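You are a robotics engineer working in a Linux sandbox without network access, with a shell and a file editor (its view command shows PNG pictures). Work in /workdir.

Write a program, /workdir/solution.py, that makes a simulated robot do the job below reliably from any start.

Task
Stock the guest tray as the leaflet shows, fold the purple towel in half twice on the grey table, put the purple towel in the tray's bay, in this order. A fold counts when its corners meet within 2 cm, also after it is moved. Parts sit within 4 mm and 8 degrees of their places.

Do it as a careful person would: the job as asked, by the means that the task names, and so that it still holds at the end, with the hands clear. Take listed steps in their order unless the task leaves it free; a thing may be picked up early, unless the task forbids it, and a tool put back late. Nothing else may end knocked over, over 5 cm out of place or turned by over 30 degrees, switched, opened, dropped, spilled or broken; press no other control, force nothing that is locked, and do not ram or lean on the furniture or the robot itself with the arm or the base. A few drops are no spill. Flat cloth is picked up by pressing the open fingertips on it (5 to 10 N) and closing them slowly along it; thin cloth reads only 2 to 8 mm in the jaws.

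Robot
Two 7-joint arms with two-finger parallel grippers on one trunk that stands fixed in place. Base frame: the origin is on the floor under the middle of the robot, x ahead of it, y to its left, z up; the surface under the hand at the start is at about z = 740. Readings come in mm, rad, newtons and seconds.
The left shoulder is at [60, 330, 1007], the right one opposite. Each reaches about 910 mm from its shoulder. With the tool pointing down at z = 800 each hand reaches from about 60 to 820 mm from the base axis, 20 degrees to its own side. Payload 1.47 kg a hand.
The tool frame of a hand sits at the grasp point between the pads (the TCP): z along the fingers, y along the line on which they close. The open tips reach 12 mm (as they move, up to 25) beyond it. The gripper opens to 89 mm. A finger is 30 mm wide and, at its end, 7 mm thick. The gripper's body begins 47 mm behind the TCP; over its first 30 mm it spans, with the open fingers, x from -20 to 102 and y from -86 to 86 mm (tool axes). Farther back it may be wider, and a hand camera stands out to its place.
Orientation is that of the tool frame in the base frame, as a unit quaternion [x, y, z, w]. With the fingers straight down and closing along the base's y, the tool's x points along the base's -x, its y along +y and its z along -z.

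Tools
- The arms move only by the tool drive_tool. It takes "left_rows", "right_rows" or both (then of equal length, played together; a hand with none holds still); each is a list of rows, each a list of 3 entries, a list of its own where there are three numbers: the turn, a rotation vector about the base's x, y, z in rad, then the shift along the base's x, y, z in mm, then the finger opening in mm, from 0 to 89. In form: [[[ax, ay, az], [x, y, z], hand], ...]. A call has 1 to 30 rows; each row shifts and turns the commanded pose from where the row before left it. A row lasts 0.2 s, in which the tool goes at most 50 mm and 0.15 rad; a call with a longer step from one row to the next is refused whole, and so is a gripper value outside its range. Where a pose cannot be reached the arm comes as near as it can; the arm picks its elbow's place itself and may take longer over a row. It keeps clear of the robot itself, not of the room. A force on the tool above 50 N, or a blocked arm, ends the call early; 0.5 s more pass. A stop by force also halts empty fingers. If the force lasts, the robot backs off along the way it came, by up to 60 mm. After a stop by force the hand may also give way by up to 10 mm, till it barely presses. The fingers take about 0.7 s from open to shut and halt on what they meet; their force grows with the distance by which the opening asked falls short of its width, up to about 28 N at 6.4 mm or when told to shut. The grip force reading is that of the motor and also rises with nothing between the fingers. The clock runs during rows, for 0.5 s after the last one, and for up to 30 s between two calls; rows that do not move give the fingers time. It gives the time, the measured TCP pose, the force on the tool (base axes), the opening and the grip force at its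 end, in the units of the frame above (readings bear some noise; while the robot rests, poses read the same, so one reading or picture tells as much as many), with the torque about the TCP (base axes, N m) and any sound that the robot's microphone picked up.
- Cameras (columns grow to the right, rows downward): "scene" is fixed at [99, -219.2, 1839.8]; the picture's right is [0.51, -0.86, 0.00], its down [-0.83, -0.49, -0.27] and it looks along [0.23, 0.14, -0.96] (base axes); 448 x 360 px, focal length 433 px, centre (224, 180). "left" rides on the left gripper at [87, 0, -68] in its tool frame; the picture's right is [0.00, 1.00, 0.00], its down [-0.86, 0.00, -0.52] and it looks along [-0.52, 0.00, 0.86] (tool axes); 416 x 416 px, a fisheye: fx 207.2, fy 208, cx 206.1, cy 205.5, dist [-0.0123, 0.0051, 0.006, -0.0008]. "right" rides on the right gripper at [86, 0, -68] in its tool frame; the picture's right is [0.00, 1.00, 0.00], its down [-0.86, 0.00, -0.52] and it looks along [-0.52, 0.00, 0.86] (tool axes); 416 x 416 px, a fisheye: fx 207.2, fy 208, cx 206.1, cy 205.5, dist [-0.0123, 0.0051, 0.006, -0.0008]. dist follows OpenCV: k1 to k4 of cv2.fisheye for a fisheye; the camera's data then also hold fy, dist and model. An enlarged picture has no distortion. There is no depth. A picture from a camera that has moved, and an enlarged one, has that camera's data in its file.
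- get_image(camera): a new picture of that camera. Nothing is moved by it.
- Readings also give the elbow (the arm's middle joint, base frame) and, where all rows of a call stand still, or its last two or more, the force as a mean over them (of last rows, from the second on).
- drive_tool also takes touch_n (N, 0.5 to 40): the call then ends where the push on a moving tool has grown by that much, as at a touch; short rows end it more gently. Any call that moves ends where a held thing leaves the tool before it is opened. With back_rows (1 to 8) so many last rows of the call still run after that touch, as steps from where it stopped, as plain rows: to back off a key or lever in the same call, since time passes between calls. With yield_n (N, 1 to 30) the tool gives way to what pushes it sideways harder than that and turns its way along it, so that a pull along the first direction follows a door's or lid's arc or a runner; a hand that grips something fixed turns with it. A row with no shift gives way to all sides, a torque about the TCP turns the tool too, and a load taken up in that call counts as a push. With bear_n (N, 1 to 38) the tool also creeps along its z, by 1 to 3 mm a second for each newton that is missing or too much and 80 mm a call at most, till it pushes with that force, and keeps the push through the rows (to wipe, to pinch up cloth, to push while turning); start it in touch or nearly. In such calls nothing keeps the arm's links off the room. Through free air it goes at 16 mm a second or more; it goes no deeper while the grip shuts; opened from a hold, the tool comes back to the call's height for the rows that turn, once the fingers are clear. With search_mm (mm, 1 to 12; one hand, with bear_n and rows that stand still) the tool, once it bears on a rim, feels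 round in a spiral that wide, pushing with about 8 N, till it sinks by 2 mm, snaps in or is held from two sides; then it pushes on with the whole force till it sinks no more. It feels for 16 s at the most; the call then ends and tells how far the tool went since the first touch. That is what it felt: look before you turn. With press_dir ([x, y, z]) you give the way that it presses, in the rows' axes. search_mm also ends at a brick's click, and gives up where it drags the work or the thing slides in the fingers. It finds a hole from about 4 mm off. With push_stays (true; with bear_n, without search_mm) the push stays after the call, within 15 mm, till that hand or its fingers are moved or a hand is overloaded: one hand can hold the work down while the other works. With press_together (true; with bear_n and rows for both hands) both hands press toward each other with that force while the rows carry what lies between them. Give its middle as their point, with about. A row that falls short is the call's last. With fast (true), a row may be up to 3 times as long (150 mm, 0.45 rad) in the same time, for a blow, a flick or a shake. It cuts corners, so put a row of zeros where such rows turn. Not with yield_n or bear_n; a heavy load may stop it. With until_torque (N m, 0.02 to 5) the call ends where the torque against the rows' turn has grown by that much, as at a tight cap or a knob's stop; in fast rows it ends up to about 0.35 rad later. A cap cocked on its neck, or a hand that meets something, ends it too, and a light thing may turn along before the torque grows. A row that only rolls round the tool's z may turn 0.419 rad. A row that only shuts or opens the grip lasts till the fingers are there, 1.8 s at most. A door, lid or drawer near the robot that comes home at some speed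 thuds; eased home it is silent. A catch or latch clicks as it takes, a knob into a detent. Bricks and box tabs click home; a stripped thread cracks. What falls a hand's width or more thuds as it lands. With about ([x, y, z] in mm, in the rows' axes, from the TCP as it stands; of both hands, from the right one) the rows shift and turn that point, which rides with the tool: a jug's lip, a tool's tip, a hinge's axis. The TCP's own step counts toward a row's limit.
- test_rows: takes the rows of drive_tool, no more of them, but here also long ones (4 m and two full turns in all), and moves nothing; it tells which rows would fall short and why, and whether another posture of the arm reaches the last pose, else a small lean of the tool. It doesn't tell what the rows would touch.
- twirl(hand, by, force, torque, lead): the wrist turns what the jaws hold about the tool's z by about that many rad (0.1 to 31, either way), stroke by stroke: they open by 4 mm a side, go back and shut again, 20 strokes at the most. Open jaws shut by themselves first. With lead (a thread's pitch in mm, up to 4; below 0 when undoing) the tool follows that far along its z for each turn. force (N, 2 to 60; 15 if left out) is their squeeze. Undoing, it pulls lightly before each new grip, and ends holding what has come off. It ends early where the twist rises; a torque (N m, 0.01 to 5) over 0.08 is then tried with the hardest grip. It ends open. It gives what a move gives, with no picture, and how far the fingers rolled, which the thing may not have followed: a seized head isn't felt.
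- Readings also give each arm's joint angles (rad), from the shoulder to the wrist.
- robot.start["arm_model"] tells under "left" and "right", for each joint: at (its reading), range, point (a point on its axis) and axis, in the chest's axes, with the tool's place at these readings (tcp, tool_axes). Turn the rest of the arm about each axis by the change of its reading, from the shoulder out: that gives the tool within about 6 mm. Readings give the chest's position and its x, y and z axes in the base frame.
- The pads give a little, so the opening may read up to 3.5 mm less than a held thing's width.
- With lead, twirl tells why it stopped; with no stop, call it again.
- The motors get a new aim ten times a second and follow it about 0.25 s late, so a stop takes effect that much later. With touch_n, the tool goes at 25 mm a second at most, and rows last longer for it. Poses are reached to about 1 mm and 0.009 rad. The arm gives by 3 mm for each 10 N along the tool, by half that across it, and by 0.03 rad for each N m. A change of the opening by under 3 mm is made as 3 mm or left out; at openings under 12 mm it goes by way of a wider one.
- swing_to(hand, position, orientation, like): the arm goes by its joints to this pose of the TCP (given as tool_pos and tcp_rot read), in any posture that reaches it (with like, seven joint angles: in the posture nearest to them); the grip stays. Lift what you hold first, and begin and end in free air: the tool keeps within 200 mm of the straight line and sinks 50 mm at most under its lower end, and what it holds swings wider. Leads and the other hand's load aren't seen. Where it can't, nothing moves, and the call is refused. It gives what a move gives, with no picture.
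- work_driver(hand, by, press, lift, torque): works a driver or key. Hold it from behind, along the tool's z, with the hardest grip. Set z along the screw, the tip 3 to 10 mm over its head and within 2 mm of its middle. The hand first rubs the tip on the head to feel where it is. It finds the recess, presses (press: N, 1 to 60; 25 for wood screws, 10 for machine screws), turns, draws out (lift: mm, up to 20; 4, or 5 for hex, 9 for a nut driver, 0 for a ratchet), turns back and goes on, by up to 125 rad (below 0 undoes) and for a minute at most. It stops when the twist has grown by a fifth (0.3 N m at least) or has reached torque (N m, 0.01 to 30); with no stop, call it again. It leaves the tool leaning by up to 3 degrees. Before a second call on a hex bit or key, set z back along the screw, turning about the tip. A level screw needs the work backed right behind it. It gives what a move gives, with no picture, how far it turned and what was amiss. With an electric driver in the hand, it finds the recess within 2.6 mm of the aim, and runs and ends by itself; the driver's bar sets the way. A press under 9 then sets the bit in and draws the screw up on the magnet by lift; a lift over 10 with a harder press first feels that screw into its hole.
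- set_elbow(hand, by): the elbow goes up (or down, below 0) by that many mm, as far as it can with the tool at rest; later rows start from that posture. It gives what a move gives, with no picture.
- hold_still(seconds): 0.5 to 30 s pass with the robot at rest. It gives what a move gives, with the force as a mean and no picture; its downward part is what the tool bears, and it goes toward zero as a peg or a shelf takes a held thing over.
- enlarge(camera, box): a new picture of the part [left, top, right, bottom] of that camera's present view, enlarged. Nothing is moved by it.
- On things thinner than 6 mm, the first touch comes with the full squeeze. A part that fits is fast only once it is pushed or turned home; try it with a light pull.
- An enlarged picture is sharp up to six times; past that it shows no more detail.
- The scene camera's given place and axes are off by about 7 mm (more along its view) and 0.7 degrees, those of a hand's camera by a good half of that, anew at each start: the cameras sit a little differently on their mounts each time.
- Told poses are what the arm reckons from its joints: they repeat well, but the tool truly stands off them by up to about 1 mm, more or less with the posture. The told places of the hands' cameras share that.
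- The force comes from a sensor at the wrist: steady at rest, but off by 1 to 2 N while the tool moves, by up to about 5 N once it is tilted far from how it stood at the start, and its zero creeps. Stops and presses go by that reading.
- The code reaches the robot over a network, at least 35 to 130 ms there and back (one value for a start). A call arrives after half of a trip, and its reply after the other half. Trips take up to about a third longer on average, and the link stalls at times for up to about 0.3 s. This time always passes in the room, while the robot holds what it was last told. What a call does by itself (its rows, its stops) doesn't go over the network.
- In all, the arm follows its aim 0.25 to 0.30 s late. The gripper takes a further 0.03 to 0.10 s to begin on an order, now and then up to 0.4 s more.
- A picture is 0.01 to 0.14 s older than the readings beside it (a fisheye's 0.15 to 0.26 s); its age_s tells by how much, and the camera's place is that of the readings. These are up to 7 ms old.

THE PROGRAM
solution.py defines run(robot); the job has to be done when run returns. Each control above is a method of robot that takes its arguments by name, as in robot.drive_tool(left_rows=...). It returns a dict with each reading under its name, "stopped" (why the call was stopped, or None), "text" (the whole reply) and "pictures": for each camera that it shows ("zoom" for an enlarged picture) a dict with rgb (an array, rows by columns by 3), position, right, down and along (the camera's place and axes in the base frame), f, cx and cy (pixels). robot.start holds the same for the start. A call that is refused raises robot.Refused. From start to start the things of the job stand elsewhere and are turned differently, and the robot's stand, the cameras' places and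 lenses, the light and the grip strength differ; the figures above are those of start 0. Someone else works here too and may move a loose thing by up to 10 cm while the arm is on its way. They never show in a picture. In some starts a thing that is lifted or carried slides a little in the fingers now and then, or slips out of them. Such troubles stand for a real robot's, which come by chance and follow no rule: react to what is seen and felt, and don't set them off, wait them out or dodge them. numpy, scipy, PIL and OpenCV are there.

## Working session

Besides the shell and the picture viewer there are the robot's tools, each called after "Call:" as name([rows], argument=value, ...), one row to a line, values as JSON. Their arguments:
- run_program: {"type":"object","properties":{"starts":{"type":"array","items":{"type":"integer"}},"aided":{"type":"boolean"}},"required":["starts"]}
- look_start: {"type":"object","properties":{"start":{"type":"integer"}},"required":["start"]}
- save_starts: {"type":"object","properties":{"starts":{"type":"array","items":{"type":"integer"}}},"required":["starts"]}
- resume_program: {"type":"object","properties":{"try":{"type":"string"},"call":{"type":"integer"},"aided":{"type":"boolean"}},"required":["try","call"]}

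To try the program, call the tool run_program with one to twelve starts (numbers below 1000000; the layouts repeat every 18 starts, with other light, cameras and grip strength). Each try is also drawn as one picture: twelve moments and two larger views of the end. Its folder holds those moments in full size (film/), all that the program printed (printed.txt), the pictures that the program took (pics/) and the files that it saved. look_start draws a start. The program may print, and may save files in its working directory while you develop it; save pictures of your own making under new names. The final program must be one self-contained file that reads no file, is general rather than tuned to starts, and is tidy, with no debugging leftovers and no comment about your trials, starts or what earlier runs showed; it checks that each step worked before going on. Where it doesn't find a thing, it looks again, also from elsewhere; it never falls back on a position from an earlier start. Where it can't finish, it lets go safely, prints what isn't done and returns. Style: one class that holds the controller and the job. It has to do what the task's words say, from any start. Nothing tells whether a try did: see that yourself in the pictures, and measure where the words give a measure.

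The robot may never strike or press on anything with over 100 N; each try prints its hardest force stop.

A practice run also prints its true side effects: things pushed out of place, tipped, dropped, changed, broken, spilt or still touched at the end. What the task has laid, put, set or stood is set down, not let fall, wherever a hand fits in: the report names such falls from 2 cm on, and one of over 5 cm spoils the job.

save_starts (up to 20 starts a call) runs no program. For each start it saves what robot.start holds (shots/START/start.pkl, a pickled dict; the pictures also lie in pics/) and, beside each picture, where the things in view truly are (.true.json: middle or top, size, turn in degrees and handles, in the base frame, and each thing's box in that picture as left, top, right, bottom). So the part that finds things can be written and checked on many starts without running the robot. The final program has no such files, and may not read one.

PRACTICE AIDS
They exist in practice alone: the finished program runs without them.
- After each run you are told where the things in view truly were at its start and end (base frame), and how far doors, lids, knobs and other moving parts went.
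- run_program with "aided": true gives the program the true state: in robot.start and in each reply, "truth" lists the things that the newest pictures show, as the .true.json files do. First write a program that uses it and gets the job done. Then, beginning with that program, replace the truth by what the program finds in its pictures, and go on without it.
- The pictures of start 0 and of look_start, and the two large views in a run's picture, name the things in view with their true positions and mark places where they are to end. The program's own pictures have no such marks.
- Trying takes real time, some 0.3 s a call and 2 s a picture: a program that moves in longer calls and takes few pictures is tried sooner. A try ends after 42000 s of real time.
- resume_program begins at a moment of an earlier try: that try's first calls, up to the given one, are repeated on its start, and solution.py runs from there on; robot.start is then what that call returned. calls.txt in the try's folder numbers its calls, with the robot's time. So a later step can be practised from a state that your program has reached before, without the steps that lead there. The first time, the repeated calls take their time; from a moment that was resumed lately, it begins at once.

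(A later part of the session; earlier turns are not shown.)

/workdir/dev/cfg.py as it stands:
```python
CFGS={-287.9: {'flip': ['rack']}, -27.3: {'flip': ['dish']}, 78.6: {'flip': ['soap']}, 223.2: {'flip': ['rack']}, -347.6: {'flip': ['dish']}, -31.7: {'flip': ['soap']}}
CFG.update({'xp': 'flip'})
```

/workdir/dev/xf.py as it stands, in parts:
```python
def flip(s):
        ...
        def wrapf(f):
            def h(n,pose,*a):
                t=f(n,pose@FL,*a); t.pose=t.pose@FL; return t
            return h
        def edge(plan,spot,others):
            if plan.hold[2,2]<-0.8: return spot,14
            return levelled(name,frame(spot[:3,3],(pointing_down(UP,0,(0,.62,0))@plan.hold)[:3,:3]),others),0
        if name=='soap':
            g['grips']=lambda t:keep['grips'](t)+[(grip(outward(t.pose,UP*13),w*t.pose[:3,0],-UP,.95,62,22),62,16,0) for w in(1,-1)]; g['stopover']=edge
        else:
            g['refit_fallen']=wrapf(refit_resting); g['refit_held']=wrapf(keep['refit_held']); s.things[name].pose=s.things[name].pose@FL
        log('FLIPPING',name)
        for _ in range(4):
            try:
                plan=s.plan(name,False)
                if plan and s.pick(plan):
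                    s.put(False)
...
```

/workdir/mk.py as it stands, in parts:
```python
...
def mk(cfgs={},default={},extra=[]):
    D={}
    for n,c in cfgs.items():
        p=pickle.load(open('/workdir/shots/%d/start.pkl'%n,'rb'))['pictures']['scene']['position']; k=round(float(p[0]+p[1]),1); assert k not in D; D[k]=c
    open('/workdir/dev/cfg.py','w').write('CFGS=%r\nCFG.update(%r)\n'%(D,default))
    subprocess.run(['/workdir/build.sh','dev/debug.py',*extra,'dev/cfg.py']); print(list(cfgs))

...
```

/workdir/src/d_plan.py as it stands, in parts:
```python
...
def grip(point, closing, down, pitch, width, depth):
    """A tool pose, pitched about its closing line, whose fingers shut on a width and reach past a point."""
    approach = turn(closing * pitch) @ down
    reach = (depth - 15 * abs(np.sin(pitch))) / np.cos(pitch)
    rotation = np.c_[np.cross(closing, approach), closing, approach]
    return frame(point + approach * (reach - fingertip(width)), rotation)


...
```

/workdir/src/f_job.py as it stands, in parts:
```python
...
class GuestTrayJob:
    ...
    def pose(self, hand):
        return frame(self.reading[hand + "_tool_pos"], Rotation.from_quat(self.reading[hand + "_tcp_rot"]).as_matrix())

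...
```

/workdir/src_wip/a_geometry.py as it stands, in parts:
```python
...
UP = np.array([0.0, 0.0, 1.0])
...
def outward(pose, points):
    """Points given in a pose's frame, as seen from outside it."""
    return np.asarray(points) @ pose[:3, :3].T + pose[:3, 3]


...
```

```bash
cd /workdir && python3 - <<'EOF'
exec(open('/workdir/dev/ed.py').read())
s=open('/workdir/dev/xf.py').read()
s=s.replace("g['grips']=lambda t:keep['grips'](t)+[(grip(outward(t.pose,UP*13),w*t.pose[:3,0],-UP,.95,62,22),62,16,0) for w in(1,-1)]","g['grips']=lambda t:keep['grips'](t) if t.pose[1,3]>120 else [(grip(outward(t.pose,UP*13),w*t.pose[:3,0],-UP,.95,62,22),62,16,0) for w in(1,-1)]")
open('/workdir/dev/xf.py','w').write(s)
import mk
mk.mk({300:dict(flip=['rack']),301:dict(flip=['rack']),302:dict(flip=['soap']),303:dict(flip=['rack']),304:dict(flip=['soap']),306:dict(flip=['dish'])},dict(xp='flip'),['dev/xf.py'])
EOF
cat dev/cfg.py; sed -n 1,200p src/d_plan.py
```

```text
2018 solution.py
[300, 301, 302, 303, 304, 306]
CFGS={-287.9: {'flip': ['rack']}, -27.3: {'flip': ['rack']}, 78.6: {'flip': ['soap']}, 223.2: {'flip': ['rack']}, 31.8: {'flip': ['soap']}, -31.7: {'flip': ['dish']}}
CFG.update({'xp': 'flip'})


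# ---------------------------------------------------------------------------------------- planning

SHOULDERS = {"left": np.array([60.0, 330, 1007]), "right": np.array([60.0, -330, 1007])}
# Where the tools wait and where they look over the table from, and which way their cameras stand out.
PARKING = {"left": (300, 480, 60), "right": (340, -540, 0)}
SURVEY = {"left": ((400, 330, -90), (363, 400, 0), (363, 230, 0), (363, 60, 0), (400, 140, 90), (400, 350, 90)),
          "right": ((440, -150, 90), (430, -340, 90), (400, -400, 0), (430, -480, -90), (430, -300, -90),
                    (450, -100, -90))}
PARTS_ZONE = ((410, 240), (230, 400))
TRAY_ZONE = ((430, -400), (260, 340))
TABLE_ZONE = ((430, -20), (260, 660))
# How far below its top a flat part is gripped.
GRIP_DEPTH = {"dish": 10, "rack": 7, "soap": 16}
# How much poorer the hold is on a flat part's ends than on its long sides.
END_GRIP_COST = {"dish": 9, "rack": 5, "soap": 1.5}
# How far the tool leans back to take an overturned part, and forward to let it topple onto its right face.
TOPPLING = {"dish": (0.95, 0.95), "rack": (0.95, 0.95), "soap": (0, 0.6)}
# The height above the table that the fingertips keep over the rim round a flat part's seat.
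TIP_FLOOR = {"dish": 26, "rack": 38.5, "soap": 38.5}
# How far a part may be from its seat, sideways, in height and in angle.
PLAY = {name: np.array([3.2, 4, 0.11] if name in ("rack", "soap") else [4.5, 4.5, 0.12]) for name in PARTS}
# How much more is allowed before a part that has been put right is handled again.
LENIENCE = 1.35
# Where a part that meets the rim of its seat is tried, along the closing line and across it.
NUDGES = ((0, 0, 0), (1.9, 0, 0), (-1.9, 0, 0), (0, 1.9, 0), (0, -1.9, 0))
# The height above which nothing stands but the leaflet.
CLEAR = TABLE + 108


def pointing_down(position, camera_heading, lean=(0, 0, 0)):
    return frame(position, turn(lean) @ turn(UP * camera_heading) @ np.diag([1.0, -1, -1]))


def backed(pose, by):
    return pose @ frame(UP * -by)


def bearing(hand, position):
    return heading(position - SHOULDERS[hand])


def posture(hand, pose):
    """A tool's lean, and its swivel, which is 0 when the camera points away from the shoulder."""
    lean = arc_between(-UP, pose[:3, 2])
    return lean, wrap(heading(turn(-lean) @ pose[:3, 0]) - bearing(hand, pose[:3, 3]))


def wrist_offset(hand, pose):
    """Where the wrist stands from the shoulder, seen from above."""
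    return (backed(pose, 250)[:3, 3] - SHOULDERS[hand])[:2]


def handy_joints(hand, pose):
    """Joint angles near the best posture for a tool pose; the left elbow leans inward, away from the wall."""
    aim, swivel = bearing(hand, pose[:3, 3]), posture(hand, pose)[1]
    stretch = np.clip((np.linalg.norm(wrist_offset(hand, pose)) - 360) / 200, -0.5 * (hand == "left"), 1.3)
    if hand == "right":
        return np.array([aim - 0.4, 1.2 * stretch - 0.4, 0.4, 2.3 - 0.9 * stretch, 0.15 - 0.6 * stretch, 1.2, -swivel])
    forward, sideways = 0.75 * stretch - 0.25, 0.7
    roll = np.arctan2(sideways, -forward)
    return np.array([-aim - roll, -np.hypot(forward, sideways), roll, 2.3 - 0.9 * stretch, sideways, 1.2, swivel])


def solve_joints(model, chest, pose, angles):
    """The joint angles, close to some first ones, that bring an arm's tool to a pose."""
    for _ in range(12):
        link, points, axes = chest, [], []
        for point, axis, angle in zip(model["point"], unit(model["axis"]), angles - model["at"]):
            points.append(outward(link, point))
            axes.append(link[:3, :3] @ axis)
            link = link @ frame(point, turn(axis * angle)) @ inverse(frame(point))
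        tool = link @ frame(model["tcp"], np.transpose(model["tool_axes"]))
        slopes = np.c_[np.cross(axes, tool[:3, 3] - points) / 1000, axes].T
        step = np.linalg.pinv(slopes, 0.01) @ np.r_[(pose - tool)[:3, 3] / 1000, turn_between(tool, pose)]
        angles = angles + step / max(1, np.abs(step).max() / 0.4)
    return np.clip(angles, *np.transpose(model["range"]))


def glide(hand, start, end, count):
    """Poses on a straight line, turning the way round that the wrist allows."""
    (lean, swivel), (last_lean, last_swivel) = posture(hand, start), posture(hand, end)
    poses = []
    for share in np.linspace(0, 1, count + 1)[1:]:
        position = start[:3, 3] + share * (end - start)[:3, 3]
        poses.append(pointing_down(position, bearing(hand, position) + swivel + share * (last_swivel - swivel),
                                   lean + share * (last_lean - lean)))
    return poses


def strain(hand, pose):
    """How awkward a tool pose is for an arm; infinite if it is out of reach, or would turn an elbow to the wall."""
    lean, swivel = posture(hand, pose)
    wrist = wrist_offset(hand, pose)
    reach, tilt = np.linalg.norm(wrist), np.linalg.norm(lean)
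    nearest, most_tilt, twist = (238, 0.65, swivel - 0.45) if hand == "left" else (0, 1.3, swivel)
    if max(abs(swivel), abs(twist)) > 2.75 or not nearest < reach < 690 or tilt > most_tilt:
        return np.inf
    leaning_in = max(0, pose[:2, 2] @ wrist / reach)
    return ((twist / 2.4) ** 4 + tilt + 3 * tilt ** 2 + max(0, (reach - 620) / 50, (265 - reach) / 15) ** 2
            + leaning_in * max(0, 450 - reach) / 25)


@lru_cache(None)
def gripper_points(opening):
    blocks = gripper_blocks(opening)
    tips = list(product(range(-12, 13, 4), (-opening / 2 - 4, opening / 2 + 4), [fingertip(opening)]))
    return np.concatenate([surface_points(blocks[:4], 36), surface_points(blocks[4:], 16), tips])


def forearm_points(pose):
    """How far to either side the forearm may bulge out above a tool."""
    return backed(pose, 250)[:3, 3] + [[0, 125, 50], [0, -125, 50]]


def gaps(points, things):
    """The distance from each point to the nearest thing, as far as it is under 50 mm."""
    nearest = np.full(len(points), 50.0)
    for thing in things:
        local = inward(thing.pose, points)
        near = (np.abs(local) < thing.shape.half + 50).all(1)
        nearest[near] = np.minimum(nearest[near], distance(thing.shape.blocks, local[near]))
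    return nearest


def crowding(pose, opening, things):
    """How little room the gripper has at a pose; infinite if it would touch something."""
    local = gripper_points(round(opening))
    points, allowance = outward(pose, local), 5 * (local[:, 2] < -20)
    if gaps(forearm_points(pose), things).min() < 0:
        return np.inf
    floor = np.minimum(points[:, 2] - TABLE, gaps(points, [thing for thing in things if thing.name in GROUNDS]))
    side = (gaps(points, [thing for thing in things if thing.name not in GROUNDS]) - allowance / 2).min()
    if (floor - allowance).min() < 1 or side < 1.5:
        return np.inf
    return 4 * max(0, 1 - side / 14) ** 2


def grip(point, closing, down, pitch, width, depth):
    """A tool pose, pitched about its closing line, whose fingers shut on a width and reach past a point."""
    approach = turn(closing * pitch) @ down
    reach = (depth - 15 * abs(np.sin(pitch))) / np.cos(pitch)
    rotation = np.c_[np.cross(closing, approach), closing, approach]
    return frame(point + approach * (reach - fingertip(width)), rotation)


def grips(thing):
    """Ways to take a part as it lies: the tool's pose, the width met, the most room round it and a cost."""
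    pose, half, found = thing.pose, thing.shape.half, []
    if overturned(thing):
        upmost = np.abs(pose[2, :3]).argmax()
        axis, down = int(upmost != 1), -pose[:3, upmost] * np.sign(pose[2, upmost])
        width, depth = 2 * half[axis], min(2 * half[upmost] - 1.2, 20)
        for closing, pitch in product((pose[:3, axis], -pose[:3, axis]), (0, TOPPLING[thing.name][0])):
            point = pose[:3, 3] - down * half[upmost] - 15 * pitch * np.cross(closing, down)
            found.append((grip(point, closing, down, pitch, width, depth), width, 16, 0))
    elif thing.name in FLAT:
        top = outward(pose, UP * half[2])
        pitches = (0, 0.2, -0.2, 0.4, -0.4)
        for axis, way, aside, pitch, share in product((1, 0), (1, -1), (0, 9, -9), pitches, (1, 0.7)):
            width, depth = 2 * half[axis], share * GRIP_DEPTH[thing.name]
            if share == 1 or abs(pitch) < 0.3:
                take = grip(top + aside * pose[:3, 1 - axis], way * pose[:3, axis], -pose[:3, 2], pitch, width, depth)
                cost = 0.08 * abs(aside) + 8 * abs(pitch) + 8 * (1 - share) + END_GRIP_COST[thing.name] * (axis == 0)
                found.append((take, width, 89 - width, cost))
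        if thing.name == "rack":
            found += [(grip(top, way * pose[:3, 0], -pose[:3, 2], 0, 30, 4), 30, 3.5, 9) for way in (1, -1)]
    elif pose[2, 2] > 0.7:
        point, width = outward(pose, UP * (26 if thing.name == "mug" else 14)), 2 * half[0]
        for yaw, pitch in product(np.radians(np.arange(0, 360, 15)), (0, 0.4, -0.4)):
            closing = unit(np.cross(pose[:3, 2], turn(UP * yaw)[0]))
            found.append((grip(point, closing, -pose[:3, 2], pitch, width, 11 + 12 * abs(pitch)), width, 16, 0))
    else:
        point, width = outward(pose, UP * 8), 2 * half[0]
        for pitch, way, roll in product((-0.35, 0, 0.35, 0.6, 0.8, 1.0), (1, -1), (0, 0.3, -0.3)):
            down = turn(pose[:3, 2] * roll) @ -UP
            closing, depth = way * unit(np.cross(pose[:3, 2], down)), min(half[0] - 3.5, 20) - 20 * abs(roll)
            found.append((grip(point, closing, down, way * pitch, width, depth), width, 16, 25 * abs(roll)))
    return found


def turns_of(name, pose, alike=True):
    """A pose turned about the vertical or, if alike, as the part's symmetry makes it look the same."""
    step = 180 if alike and name in FLAT else 15
    spins = [turn(UP * yaw) for yaw in np.radians(np.arange(0, 360, step))]
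    return [frame(pose[:3, 3], pose[:3, :3] @ spin if alike else spin @ pose[:3, :3]) for spin in spins]


def nearest_turn(name, goal, pose):
    """Of the poses that a part's symmetry makes the same as a goal, the one nearest to a pose."""
    if name in FLAT:
        return min(turns_of(name, goal), key=lambda each: np.linalg.norm(turn_between(pose, each)))
    return frame(goal[:3, 3], turn(arc_between(pose[:3, 2], goal[:3, 2])) @ pose[:3, :3])


def misfit(name, pose, goal):
    """How far a part is from a goal, sideways, in height and in angle, its symmetry set aside."""
    error = (pose - goal)[:3, 3]
    angle = np.linalg.norm(turn_between(pose, nearest_turn(name, goal, pose)))
```

Call:
run_program(starts=[300,301,302,303,304,306], aided=true)

```text
start 300: the program ran to its end; ended at 614 s after 398 calls; force stops 0; side effects: none; picture: runs/074_start300/film.png
truly, at the start (base frame, mm): bamboo guest tray middle [409.0, -391.0, 752.0], turned -85.0 degrees; white soap dish middle [305.0, 396.0, 758.0], turned 70.0 degrees; bamboo soap rack middle [406.0, 278.0, 753.0], turned -92.0 degrees; orange guest soap middle [279.0, 142.0, 762.0], turned -169.0 degrees; blue tooth mug middle [399.0, 184.0, 790.0], turned -92.0 degrees; green guest bottle middle [279.0, 231.0, 790.0], turned -77.0 degrees; pink guest bottle middle [361.0, 118.0, 790.0], turned 56.0 degrees; yellow guest bottle middle [410.0, 435.0, 754.0], turned -5.0 degrees; purple towel middle [439.0, -49.0, 743.0], its own corners [[266.0, 75.0, 743.0], [266.0, -173.0, 743.0], [608.0, -169.0, 743.0], [612.0, 72.0, 749.0]], 100% lying open; grey table top [645.0, -70.0, 740.0], turned -90.0 degrees; tray's bay top [404.0, -337.0, 747.0], turned -85.0 degrees;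 toiletries board middle [357.0, 245.0, 744.0], turned -92.0 degrees; guest tray leaflet middle [710.0, -120.0, 873.0], turned -90.0 degrees
truly, at the end (base frame, mm): bamboo guest tray middle [409.0, -391.0, 752.0], turned -85.0 degrees; white soap dish middle [331.0, -487.0, 768.0], turned -85.0 degrees; bamboo soap rack middle [331.0, -484.0, 767.0], turned 95.0 degrees; orange guest soap middle [331.0, -485.0, 785.0], turned 95.0 degrees; blue tooth mug middle [399.0, 184.0, 790.0], turned -92.0 degrees; green guest bottle middle [279.0, 231.0, 790.0], turned -77.0 degrees; pink guest bottle middle [361.0, 118.0, 790.0], turned 56.0 degrees; yellow guest bottle middle [410.0, 435.0, 754.0], turned -5.0 degrees; purple towel middle [440.0, -48.0, 743.0], its own corners [[269.0, 77.0, 743.0], [268.0, -169.0, 743.0], [608.0, -169.0, 743.0], [612.0, 72.0, 749.0]], 100% lying open; grey table top [645.0, -70.0, 740.0], turned -90.0 degrees; tray's bay top [404.0, -337.0, 747.0], turned -85.0 degrees; toiletries board middle [357.0, 245.0, 744.0], turned -92.0 degrees; guest tray leaflet middle [710.0, -120.0, 873.0], turned -90.0 degrees

start 301: the program ran to its end; ended at 418 s after 287 calls; force stops 0; side effects: none; picture: runs/074_start301/film.png
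truly, at the start (base frame, mm): bamboo guest tray middle [399.0, -321.0, 752.0], turned 96.0 degrees; white soap dish middle [332.0, 475.0, 758.0], turned 3.0 degrees; bamboo soap rack middle [429.0, 415.0, 753.0], turned -178.0 degrees; orange guest soap middle [266.0, 398.0, 761.0], turned 0.0 degrees; blue tooth mug middle [406.0, 307.0, 790.0], turned -87.0 degrees; green guest bottle middle [488.0, 526.0, 754.0], turned 99.0 degrees; pink guest bottle middle [326.0, 275.0, 790.0], turned 137.0 degrees; yellow guest bottle middle [289.0, 220.0, 790.0], turned 34.0 degrees; purple towel middle [451.0, 50.0, 744.0], its own corners [[276.0, 173.0, 743.0], [279.0, -75.0, 743.0], [617.0, -68.0, 757.0], [618.0, 173.0, 760.0]], 100% lying open; grey table top [645.0, 30.0, 740.0], turned -90.0 degrees; tray's bay top [405.0, -375.0, 747.0], turned 96.0 degrees; toiletries board middle [357.0, 364.0, 744.0], turned -87.0 degrees; guest tray leaflet middle [710.0, -20.0, 873.0], turned -90.0 degrees
truly, at the end (base frame, mm): bamboo guest tray middle [399.0, -321.0, 752.0], turned 96.0 degrees; white soap dish middle [474.0, -225.0, 768.0], turned -84.0 degrees; bamboo soap rack middle [474.0, -224.0, 767.0], turned -84.0 degrees; orange guest soap middle [474.0, -223.0, 785.0], turned -83.0 degrees; blue tooth mug middle [406.0, 307.0, 790.0], turned -87.0 degrees; green guest bottle middle [488.0, 526.0, 754.0], turned 99.0 degrees; pink guest bottle middle [326.0, 276.0, 790.0], turned 137.0 degrees; yellow guest bottle middle [289.0, 220.0, 790.0], turned 34.0 degrees; purple towel middle [452.0, 49.0, 744.0], its own corners [[277.0, 170.0, 743.0], [284.0, -77.0, 743.0], [617.0, -69.0, 758.0], [618.0, 173.0, 760.0]], 100% lying open; grey table top [645.0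, 30.0, 740.0], turned -90.0 degrees; tray's bay top [405.0, -375.0, 747.0], turned 96.0 degrees; toiletries board middle [357.0, 364.0, 744.0], turned -87.0 degrees

start 302: the program ran to its end; ended at 686 s after 494 calls; force stops 0; side effects: none; picture: runs/074_start302/film.png
truly, at the start (base frame, mm): bamboo guest tray middle [429.0, -344.0, 752.0], turned -104.0 degrees; white soap dish middle [301.0, 403.0, 758.0], turned -65.0 degrees; bamboo soap rack middle [439.0, 322.0, 750.0], turned -93.0 degrees; orange guest soap middle [351.0, 281.0, 762.0], turned 32.0 degrees; blue tooth mug middle [395.0, 200.0, 790.0], turned -90.0 degrees; green guest bottle middle [335.0, 204.0, 790.0], turned -14.0 degrees; pink guest bottle middle [381.0, 125.0, 790.0], turned -70.0 degrees; yellow guest bottle middle [482.0, 122.0, 754.0], turned 90.0 degrees; purple towel middle [438.0, -35.0, 743.0], its own corners [[271.0, 98.0, 743.0], [259.0, -150.0, 743.0], [602.0, -163.0, 743.0], [616.0, 77.0, 753.0]], 100% lying open; grey table top [645.0, -70.0, 740.0], turned -90.0 degrees; tray's bay top [442.0, -291.0, 747.0], turned -104.0 degrees; toiletries board middle [350.0, 260.0, 744.0], turned -90.0 degrees; guest tray leaflet middle [711.0, -104.0, 873.0], turned -90.0 degrees
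truly, at the end (base frame, mm): bamboo guest tray middle [429.0, -344.0, 752.0], turned -104.0 degrees; white soap dish middle [325.0, -409.0, 768.0], turned 76.0 degrees; bamboo soap rack middle [326.0, -407.0, 767.0], turned 77.0 degrees; orange guest soap middle [326.0, -409.0, 785.0], turned 76.0 degrees; blue tooth mug middle [395.0, 200.0, 790.0], turned -90.0 degrees; green guest bottle middle [335.0, 204.0, 790.0], turned -14.0 degrees; pink guest bottle middle [381.0, 125.0, 790.0], turned -70.0 degrees; yellow guest bottle middle [482.0, 122.0, 754.0], turned 90.0 degrees; purple towel middle [440.0, -34.0, 743.0], its own corners [[271.0, 96.0, 743.0], [264.0, -149.0, 743.0], [602.0, -164.0, 743.0], [616.0, 77.0, 753.0]], 100% lying open; grey table top [645.0, -70.0, 740.0], turned -90.0 degrees; tray's bay top [442.0, -291.0, 747.0], turned -104.0 degrees; toiletries board middle [350.0, 260.0, 744.0], turned -90.0 degrees

start 303: the program ran to its end; ended at 1179 s after 917 calls; force stops 0; side effects: none; picture: runs/074_start303/film.png
truly, at the start (base frame, mm): bamboo guest tray middle [405.0, -239.0, 752.0], turned -104.0 degrees; white soap dish middle [342.0, 504.0, 758.0], turned -149.0 degrees; bamboo soap rack middle [441.0, 434.0, 753.0], turned -74.0 degrees; orange guest soap middle [316.0, 405.0, 762.0], turned -2.0 degrees; blue tooth mug middle [387.0, 331.0, 790.0], turned 90.0 degrees; green guest bottle middle [324.0, 317.0, 790.0], turned -95.0 degrees; pink guest bottle middle [283.0, 254.0, 790.0], turned 4.0 degrees; yellow guest bottle middle [379.0, 185.0, 754.0], turned 177.0 degrees; purple towel middle [446.0, 14.0, 746.0], its own corners [[268.0, 132.0, 743.0], [287.0, -113.0, 756.0], [614.0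, -101.0, 753.0], [613.0, 140.0, 753.0]], 97% lying open; grey table top [645.0, 30.0, 740.0], turned -90.0 degrees; tray's bay top [418.0, -187.0, 747.0], turned -104.0 degrees; guest tray leaflet middle [710.0, -20.0, 873.0], turned -90.0 degrees; toiletries board middle [360.0, 378.0, 744.0], turned -92.0 degrees
truly, at the end (base frame, mm): bamboo guest tray middle [405.0, -240.0, 752.0], turned -104.0 degrees; white soap dish middle [302.0, -304.0, 768.0], turned 76.0 degrees; bamboo soap rack middle [468.0, 2.0, 750.0], turned -42.0 degrees; orange guest soap middle [301.0, -303.0, 776.0], turned 76.0 degrees; blue tooth mug middle [387.0, 331.0, 790.0], turned 90.0 degrees; green guest bottle middle [324.0, 317.0, 790.0], turned -95.0 degrees; pink guest bottle middle [283.0, 254.0, 790.0], turned 4.0 degrees; yellow guest bottle middle [379.0, 185.0, 754.0], turned 177.0 degrees; purple towel middle [445.0, 14.0, 746.0], its own corners [[269.0, 132.0, 743.0], [287.0, -113.0, 756.0], [614.0, -101.0, 753.0], [612.0, 140.0, 751.0]], 97% lying open; grey table top [645.0, 30.0, 740.0], turned -90.0 degrees; tray's bay top [418.0, -187.0, 747.0], turned -104.0 degrees; toiletries board middle [360.0, 378.0, 744.0], turned -92.0 degrees

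start 304: the program ran to its end; ended at 590 s after 399 calls; force stops 0; side effects: none; picture: runs/074_start304/film.png
truly, at the start (base frame, mm): bamboo guest tray middle [412.0, -402.0, 752.0], turned 116.0 degrees; white soap dish middle [299.0, 392.0, 758.0], turned -138.0 degrees; bamboo soap rack middle [440.0, 284.0, 753.0], turned -28.0 degrees; orange guest soap middle [304.0, 282.0, 762.0], turned -100.0 degrees; blue tooth mug middle [427.0, 402.0, 790.0], turned -121.0 degrees; green guest bottle middle [289.0, 112.0, 790.0], turned -73.0 degrees; pink guest bottle middle [342.0, 199.0, 790.0], turned 121.0 degrees; yellow guest bottle middle [395.0, 113.0, 790.0], turned -45.0 degrees; purple towel middle [443.0, -35.0, 743.0], its own corners [[274.0, 96.0, 743.0], [265.0, -152.0, 743.0], [607.0, -162.0, 743.0], [617.0, 79.0, 758.0]], 100% lying open; grey table top [645.0, -70.0, 740.0], turned -90.0 degrees; tray's bay top [436.0, -451.0, 747.0], turned 116.0 degrees; guest tray leaflet middle [710.0, -120.0, 873.0], turned -90.0 degrees; toiletries board middle [372.0, 258.0, 744.0], turned -90.0 degrees
truly, at the end (base frame, mm): bamboo guest tray middle [412.0, -402.0, 752.0], turned 116.0 degrees; white soap dish middle [450.0, -286.0, 768.0], turned 116.0 degrees; bamboo soap rack middle [449.0, -285.0, 767.0], turned -65.0 degrees; orange guest soap middle [529.0, 163.0, 760.0], turned -62.0 degrees; blue tooth mug middle [427.0, 402.0, 790.0], turned -121.0 degrees; green guest bottle middle [289.0, 112.0, 790.0], turned -73.0 degrees; pink guest bottle middle [342.0, 199.0, 790.0], turned 121.0 degrees; yellow guest bottle middle [395.0, 113.0, 790.0], turned -45.0 degrees; purple towel middle [443.0, -35.0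, 743.0], its own corners [[275.0, 96.0, 743.0], [265.0, -151.0, 743.0], [607.0, -162.0, 743.0], [617.0, 79.0, 758.0]], 100% lying open; grey table top [645.0, -70.0, 740.0], turned -90.0 degrees; tray's bay top [436.0, -451.0, 747.0], turned 116.0 degrees; toiletries board middle [372.0, 258.0, 744.0], turned -90.0 degrees

start 306: the program ran to its end; ended at 277 s after 210 calls; force stops 0; side effects: none; picture: runs/074_start306/film.png
truly, at the start (base frame, mm): bamboo guest tray middle [435.0, -358.0, 752.0], turned 82.0 degrees; white soap dish middle [318.0, 406.0, 758.0], turned -135.0 degrees; bamboo soap rack middle [438.0, 376.0, 753.0], turned -111.0 degrees; orange guest soap middle [297.0, 317.0, 762.0], turned -6.0 degrees; blue tooth mug middle [398.0, 227.0, 790.0], turned -92.0 degrees; green guest bottle middle [308.0, 241.0, 790.0], turned -2.0 degrees; pink guest bottle middle [328.0, 195.0, 790.0], turned 175.0 degrees; yellow guest bottle middle [390.0, 157.0, 790.0], turned -3.0 degrees; purple towel middle [426.0, 19.0, 743.0], its own corners [[256.0, 148.0, 754.0], [248.0, -98.0, 743.0], [592.0, -106.0, 743.0], [603.0, 135.0, 744.0]], 100% lying open; grey table top [645.0, -20.0, 740.0], turned -90.0 degrees; tray's bay top [428.0, -412.0, 747.0], turned 82.0 degrees; toiletries board middle [356.0, 289.0, 744.0], turned -92.0 degrees; guest tray leaflet middle [712.0, -112.0, 873.0], turned -90.0 degrees
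truly, at the end (base frame, mm): bamboo guest tray middle [435.0, -358.0, 752.0], turned 82.0 degrees; white soap dish middle [531.0, -283.0, 768.0], turned 82.0 degrees; bamboo soap rack middle [532.0, -283.0, 767.0], turned -97.0 degrees; orange guest soap middle [533.0, -282.0, 785.0], turned -98.0 degrees; blue tooth mug middle [398.0, 227.0, 790.0], turned -92.0 degrees; green guest bottle middle [308.0, 241.0, 790.0], turned -2.0 degrees; pink guest bottle middle [328.0, 195.0, 790.0], turned 175.0 degrees; yellow guest bottle middle [390.0, 157.0, 790.0], turned -3.0 degrees; purple towel middle [425.0, 22.0, 743.0], its own corners [[256.0, 149.0, 754.0], [252.0, -97.0, 743.0], [586.0, -106.0, 743.0], [603.0, 135.0, 744.0]], 100% lying open; grey table top [645.0, -20.0, 740.0], turned -90.0 degrees; tray's bay top [428.0, -412.0, 747.0], turned 82.0 degrees; toiletries board middle [356.0, 289.0, 744.0], turned -92.0 degrees
```

```bash
cd /workdir && for n in 300 301 303; do echo "=== $n"; grep -E "FLIP|TROUBLE|END|plan |^stock|(rack) \[" runs/074_start$n/out.txt | sed -n '3,200p' | cut -c1-150 | awk 'NR<=58'; done
```

```text
=== 300
FLIPPING rack
   plan rack left [405.   15.  748.5] cost 25.1 w44/16 lean/swivel [0.  1.7 0.  1.5]
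    pic13 rack [406.4 279.5 753.5] yaw 88 r0.73 err [0.4 1.5 0.5] tilt 180/0 yaw -0.2
    pic14 rack [406.2  15.5 768.5] yaw 45 r0.66 err [1.2 0.5 0.5] tilt 179/0 yaw 0.2
   plan rack right [510.  135.  774.6] cost 21.6 w44/16 lean/swivel [ 0.9  0.   0.9 -2.1]
    pic15 rack [403.2  15.6 750.4] yaw 45 r0.80 err [-0.8 -0.4  0.4] tilt 180/0 yaw 0.3
    pic16 rack [510.  136.2 792.5] yaw 106 r0.66 err [-0.   0.2  0.5] tilt 71/109 yaw 0.4
FLIPPED rack
    pic31 rack [521.  108.7 746.4] yaw 108 r0.44 err [ 0.  -0.3 -0.6] tilt 5/175 yaw 0.3
stock dish [t186 c121 cpu16]
   plan dish left [405.   0. 753.] cost 4.1 w56/16 lean/swivel [0.1 0.9 0.  1. ]
   plan dish right direct cost 0.1 w56/16 lean/swivel [ 0.  -0.5  0.  -1. ]
stock rack [t251 c164 cpu19]
   plan rack right direct cost 0.7 w44/16 lean/swivel [ 0.1  1.1  0.  -1. ]
    pic40 rack [520.6 109.5 748.3] yaw 108 r0.67 err [-0.4  0.5  1.3] tilt 175/175 yaw 0.2
   plan rack right [405.   15.  778.6] cost 10.9 w44/16 lean/swivel [ 0.9  1.2  0.9 -1.2]
    pic41 rack [521.1 108.4 748.3] yaw 108 r0.75 err [ 0.1 -0.6  1.3] tilt 176/175 yaw 0.2
  !! TROUBLE RuntimeError('stopped in row 5 (right hand): the held thing left the tool; the commanded pose is now the measured one')
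  !! TROUBLE RuntimeError('the rack is not to be seen')
    pic59 rack [504.3  34.7 748.6] yaw 140 r0.49 err [-0.7  0.7 -1.4] tilt 4/179 yaw 0.2
   plan rack right direct cost 2.4 w44/16 lean/swivel [ 0.2 -1.4  0.2 -1. ]
    pic60 rack [504.8  34.  750.4] yaw 140 r0.71 err [-0.2 -0.   0.4] tilt 179/179 yaw 0.0
   plan rack left [405.   15.  748.5] cost 25.0 w44/16 lean/swivel [ 0.  -0.1  0.  -0. ]
    pic61 rack [505.2  34.3 751.1] yaw 140 r0.72 err [0.2 0.3 1.1] tilt 179/179 yaw -0.1
    pic62 rack [405.5  14.3 768.6] yaw 135 r0.54 err [0.5 0.3 0.6] tilt 180/179 yaw -0.3
    pic65 rack [405.4  15.4 749.3] yaw 135 r0.62 err [ 0.4  0.4 -0.7] tilt 179/180 yaw -0.0
   plan rack right [510.  135.  774.6] cost 13.7 w44/16 lean/swivel [ 1.   1.7  0.9 -2.1]
    pic66 rack [405.5  14.4 750.1] yaw 135 r0.75 err [ 0.5 -0.6  0.1] tilt 179/180 yaw -0.2
    pic67 rack [509.8 133.8 794. ] yaw 104 r0.69 err [-0.2 -0.2  1. ] tilt 71/71 yaw 0.0
    pic70 rack [519.  115.5 744.5] yaw 96 r0.56 err [-0.   0.5  0.5] tilt 0/0 yaw -0.2
   plan rack right direct cost 0.5 w44/16 lean/swivel [ 0.   0.9  0.  -1. ]
    pic71 rack [518.8 116.3 745.5] yaw 96 r0.73 err [-0.2  1.3  1.5] tilt 0/0 yaw -0.3
  !! TROUBLE RuntimeError('stopped in row 24 (right hand): the held thing left the tool; the commanded pose is now the measured one')
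    pic75 rack [ 354.7 -380.9  751.5] yaw 119 r0.50 err [0.7 1.1 0.5] tilt 0/0 yaw 0.4
   plan rack right direct cost 0.1 w44/16 lean/swivel [ 0.  -0.9  0.  -1. ]
    pic76 rack [ 353.9 -381.5  751.3] yaw 119 r0.61 err [-0.1  0.5  0.3] tilt 1/0 yaw -0.2
    pic77 rack [ 331.  -487.9  799.7] yaw 94 r0.55 err [-0.  -1.9  2.7] tilt 1/1 yaw -0.5
    pic80 rack [ 331.4 -483.8  766.8] yaw 95 r0.77 err [ 0.4  0.2 -0.2] tilt 1/0 yaw -0.1
stock soap [t506 c324 cpu34]
   plan soap right direct cost 3.1 w40/16 lean/swivel [ 0.  -0.9  0.  -1. ]
END t614 calls 398 pics 104 cpu 42 left bulges 447 474
=== 301
FLIPPING rack
   plan rack left [405.   45.  748.5] cost 26.1 w44/16 lean/swivel [ 0.  -0.2  0.  -0.1]
    pic13 rack [428.1 415.4 753.5] yaw 1 r0.66 err [-0.9  0.4  0.5] tilt 180/0 yaw -0.5
    pic14 rack [404.3  42.6 769.5] yaw -45 r0.64 err [-0.7  0.6 -0.5] tilt 180/0 yaw -0.3
   plan rack right [435.    0.  778.6] cost 11.0 w44/16 lean/swivel [0.9 1.6 0.9 1.1]
    pic15 rack [405.8  44.6 748.5] yaw -45 r0.73 err [-0.2  0.6 -1.5] tilt 180/0 yaw -0.1
    pic16 rack [435.   -0.6 798.2] yaw 105 r0.67 err [0.  0.4 0.2] tilt 71/109 yaw -0.1
FLIPPED rack
    pic19 rack [426.1  25.7 748.3] yaw 104 r0.51 err [ 0.1  0.7 -1.7] tilt 2/180 yaw 0.7
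stock dish [t132 c81 cpu13]
   plan dish left [480. 165. 753.] cost 4.0 w56/16 lean/swivel [ 0.  -0.4  0.  -0.4]
  !! TROUBLE RuntimeError('the dish is gone')
   plan dish left [480. 165. 753.] cost 4.0 w56/16 lean/swivel [ 0.  -0.2  0.  -0.1]
   plan dish right direct cost 0.8 w56/16 lean/swivel [ 0.  -1.4  0.  -1.7]
stock rack [t216 c143 cpu17]
   plan rack right direct cost 0.3 w44/16 lean/swivel [0.  1.  0.  1.4]
    pic32 rack [425.9  25.4 750.6] yaw 103 r0.71 err [-0.1  0.4  0.6] tilt 179/180 yaw 0.4
   plan rack right [375.   45.  778.6] cost 10.9 w44/16 lean/swivel [ 0.9  1.1  0.9 -1.1]
    pic33 rack [425.8  24.7 750.2] yaw 103 r0.75 err [-0.2 -0.3  0.2] tilt 180/180 yaw 0.5
    pic34 rack [375.9  45.5 798.6] yaw 163 r0.65 err [-0.1  0.5  0.6] tilt 72/72 yaw 0.4
    pic37 rack [395.5  36.3 748.5] yaw 163 r0.62 err [-0.5  0.3 -1.5] tilt 0/0 yaw 0.4
   plan rack right direct cost 0.4 w44/16 lean/swivel [ 0.  -1.1  0.  -1.7]
    pic38 rack [395.8  35.8 750.2] yaw 163 r0.76 err [-0.2 -0.2  0.2] tilt 0/0 yaw 0.4
    pic39 rack [ 475.  -224.5  799.4] yaw 97 r0.59 err [ 0.  -0.5  1.4] tilt 1/0 yaw 0.6
    pic42 rack [ 473.8 -223.3  767.7] yaw 96 r0.77 err [-0.2  0.7  0.7] tilt 0/0 yaw -0.2
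stock soap [t286 c186 cpu21]
   plan soap left [405.  45. 757.] cost 9.8 w40/16 lean/swivel [ 0.1 -0.3  0.4 -0.3]
   plan soap right direct cost 0.2 w40/16 lean/swivel [0.  1.3 0.  1.4]
END t418 calls 287 pics 69 cpu 28 left bulges 550 560
=== 303
FLIPPING rack
   plan rack left [405.   45.  748.5] cost 25.1 w44/16 lean/swivel [0.  1.6 0.  1.5]
    pic13 rack [441.1 434.5 753.5] yaw 106 r0.73 err [0.1 0.5 0.5] tilt 180/0 yaw -0.4
    pic14 rack [405.1  46.8 769.2] yaw 45 r0.68 err [0.1 0.8 0.2] tilt 180/0 yaw 0.3
   plan rack right [450.   15.  778.6] cost 17.5 w44/16 lean/swivel [ 0.9 -0.   0.9 -1.4]
    pic15 rack [405.7  43.6 748.5] yaw 45 r0.73 err [-0.3 -0.4 -1.5] tilt 180/0 yaw 0.2
    pic16 rack [450.9  15.7 798.4] yaw 133 r0.71 err [-0.1  0.7  0.4] tilt 71/109 yaw 0.4
FLIPPED rack
    pic31 rack [ 245.4 -313.4  751.7] yaw 165 r0.31 err [-222.6 -312.4    1.7] tilt 28/180 yaw 29.7
stock dish [t171 c118 cpu15]
   plan dish left [405.  30. 753.] cost 4.0 w56/16 lean/swivel [ 0.  -0.   0.  -0.1]
  !! TROUBLE RuntimeError('no room to set the dish down')
   plan dish right direct cost 2.5 w56/16 lean/swivel [0.1 1.5 0.  1.2]
stock rack [t272 c206 cpu19]
    pic61 rack [ 299.6 -155.1  739. ] yaw 169 r0.45 err [-168.4 -157.1  -11. ] tilt 57/180 yaw 30.9
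    pic76 rack [ 298.3 -278.8  744.8] yaw 77 r0.59 err [-169.7 -280.8   -5.2] tilt 2/180 yaw -60.8
    pic91 rack [ 298.5 -279.2  745.5] yaw 79 r0.58 err [-169.5 -281.2   -4.5] tilt 3/180 yaw -59.3
    pic106 rack [ 291.2 -278.1  743.8] yaw 81 r0.48 err [-176.8 -280.1   -6.2] tilt 3/180 yaw -57.2
    pic121 rack [ 291.2 -277.5  744.2] yaw 79 r0.53 err [-176.8 -279.5   -5.8] tilt 3/180 yaw -59.2
    pic136 rack [ 291.1 -278.1  743.8] yaw 80 r0.54 err [-176.9 -280.1   -6.2] tilt 3/180 yaw -58.1
    pic151 rack [ 284.5 -276.6  744.2] yaw 78 r0.45 err [-183.5 -278.6   -5.8] tilt 2/180 yaw -59.5
    pic166 rack [ 288.2 -276.   746.1] yaw 77 r0.47 err [-179.8 -278.    -3.9] tilt 1/180 yaw -61.1
    pic181 rack [ 297.6 -278.7  745.4] yaw 77 r0.61 err [-170.4 -280.7   -4.6] tilt 3/180 yaw -60.8
    pic196 rack [ 297.8 -279.4  743.6] yaw 79 r0.59 err [-170.2 -281.4   -6.4] tilt 3/180 yaw -59.0
  !! TROUBLE RuntimeError('the rack is not in its place: no way to take it')
stock soap [t912 c723 cpu78]
   plan soap left [405.  45. 757.] cost 5.5 w62/16 lean/swivel [0.  1.2 0.  1.2]
   plan soap right direct cost 2.2 w40/16 lean/swivel [0.  1.3 0.  1.2]
   plan soap right direct cost 4.5 w40/16 lean/swivel [0.2 1.2 0.4 1.2]
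   plan soap right direct cost 3.9 w62/16 lean/swivel [ 0.2 -0.4  0.2 -0.3]
   plan soap right direct cost 3.0 w40/16 lean/swivel [0.4 1.3 0.  1.2]
   plan soap right direct cost 2.7 w40/16 lean/swivel [0.1 1.1 0.  1.2]
  !! TROUBLE RuntimeError('stopped in row 11 (right hand): the held thing left the tool; the commanded pose is now the measured one')
   plan soap right direct cost 5.5 w40/16 lean/swivel [ 0.   1.2  0.2 -1.9]
   plan soap right direct cost 3.4 w40/16 lean/swivel [0.3 1.2 0.2 1.2]
   plan soap right direct cost 2.4 w40/16 lean/swivel [0.  1.  0.  1.2]
  !! TROUBLE RuntimeError('the soap is not between the fingers')
   plan soap right direct cost 7.2 w40/16 lean/swivel [0.1 1.2 0.2 1.2]
  !! TROUBLE RuntimeError('the soap is not in its place: the soap is not between the fingers')
END t1179 calls 917 pics 255 cpu 105 left bulges 509 525
```

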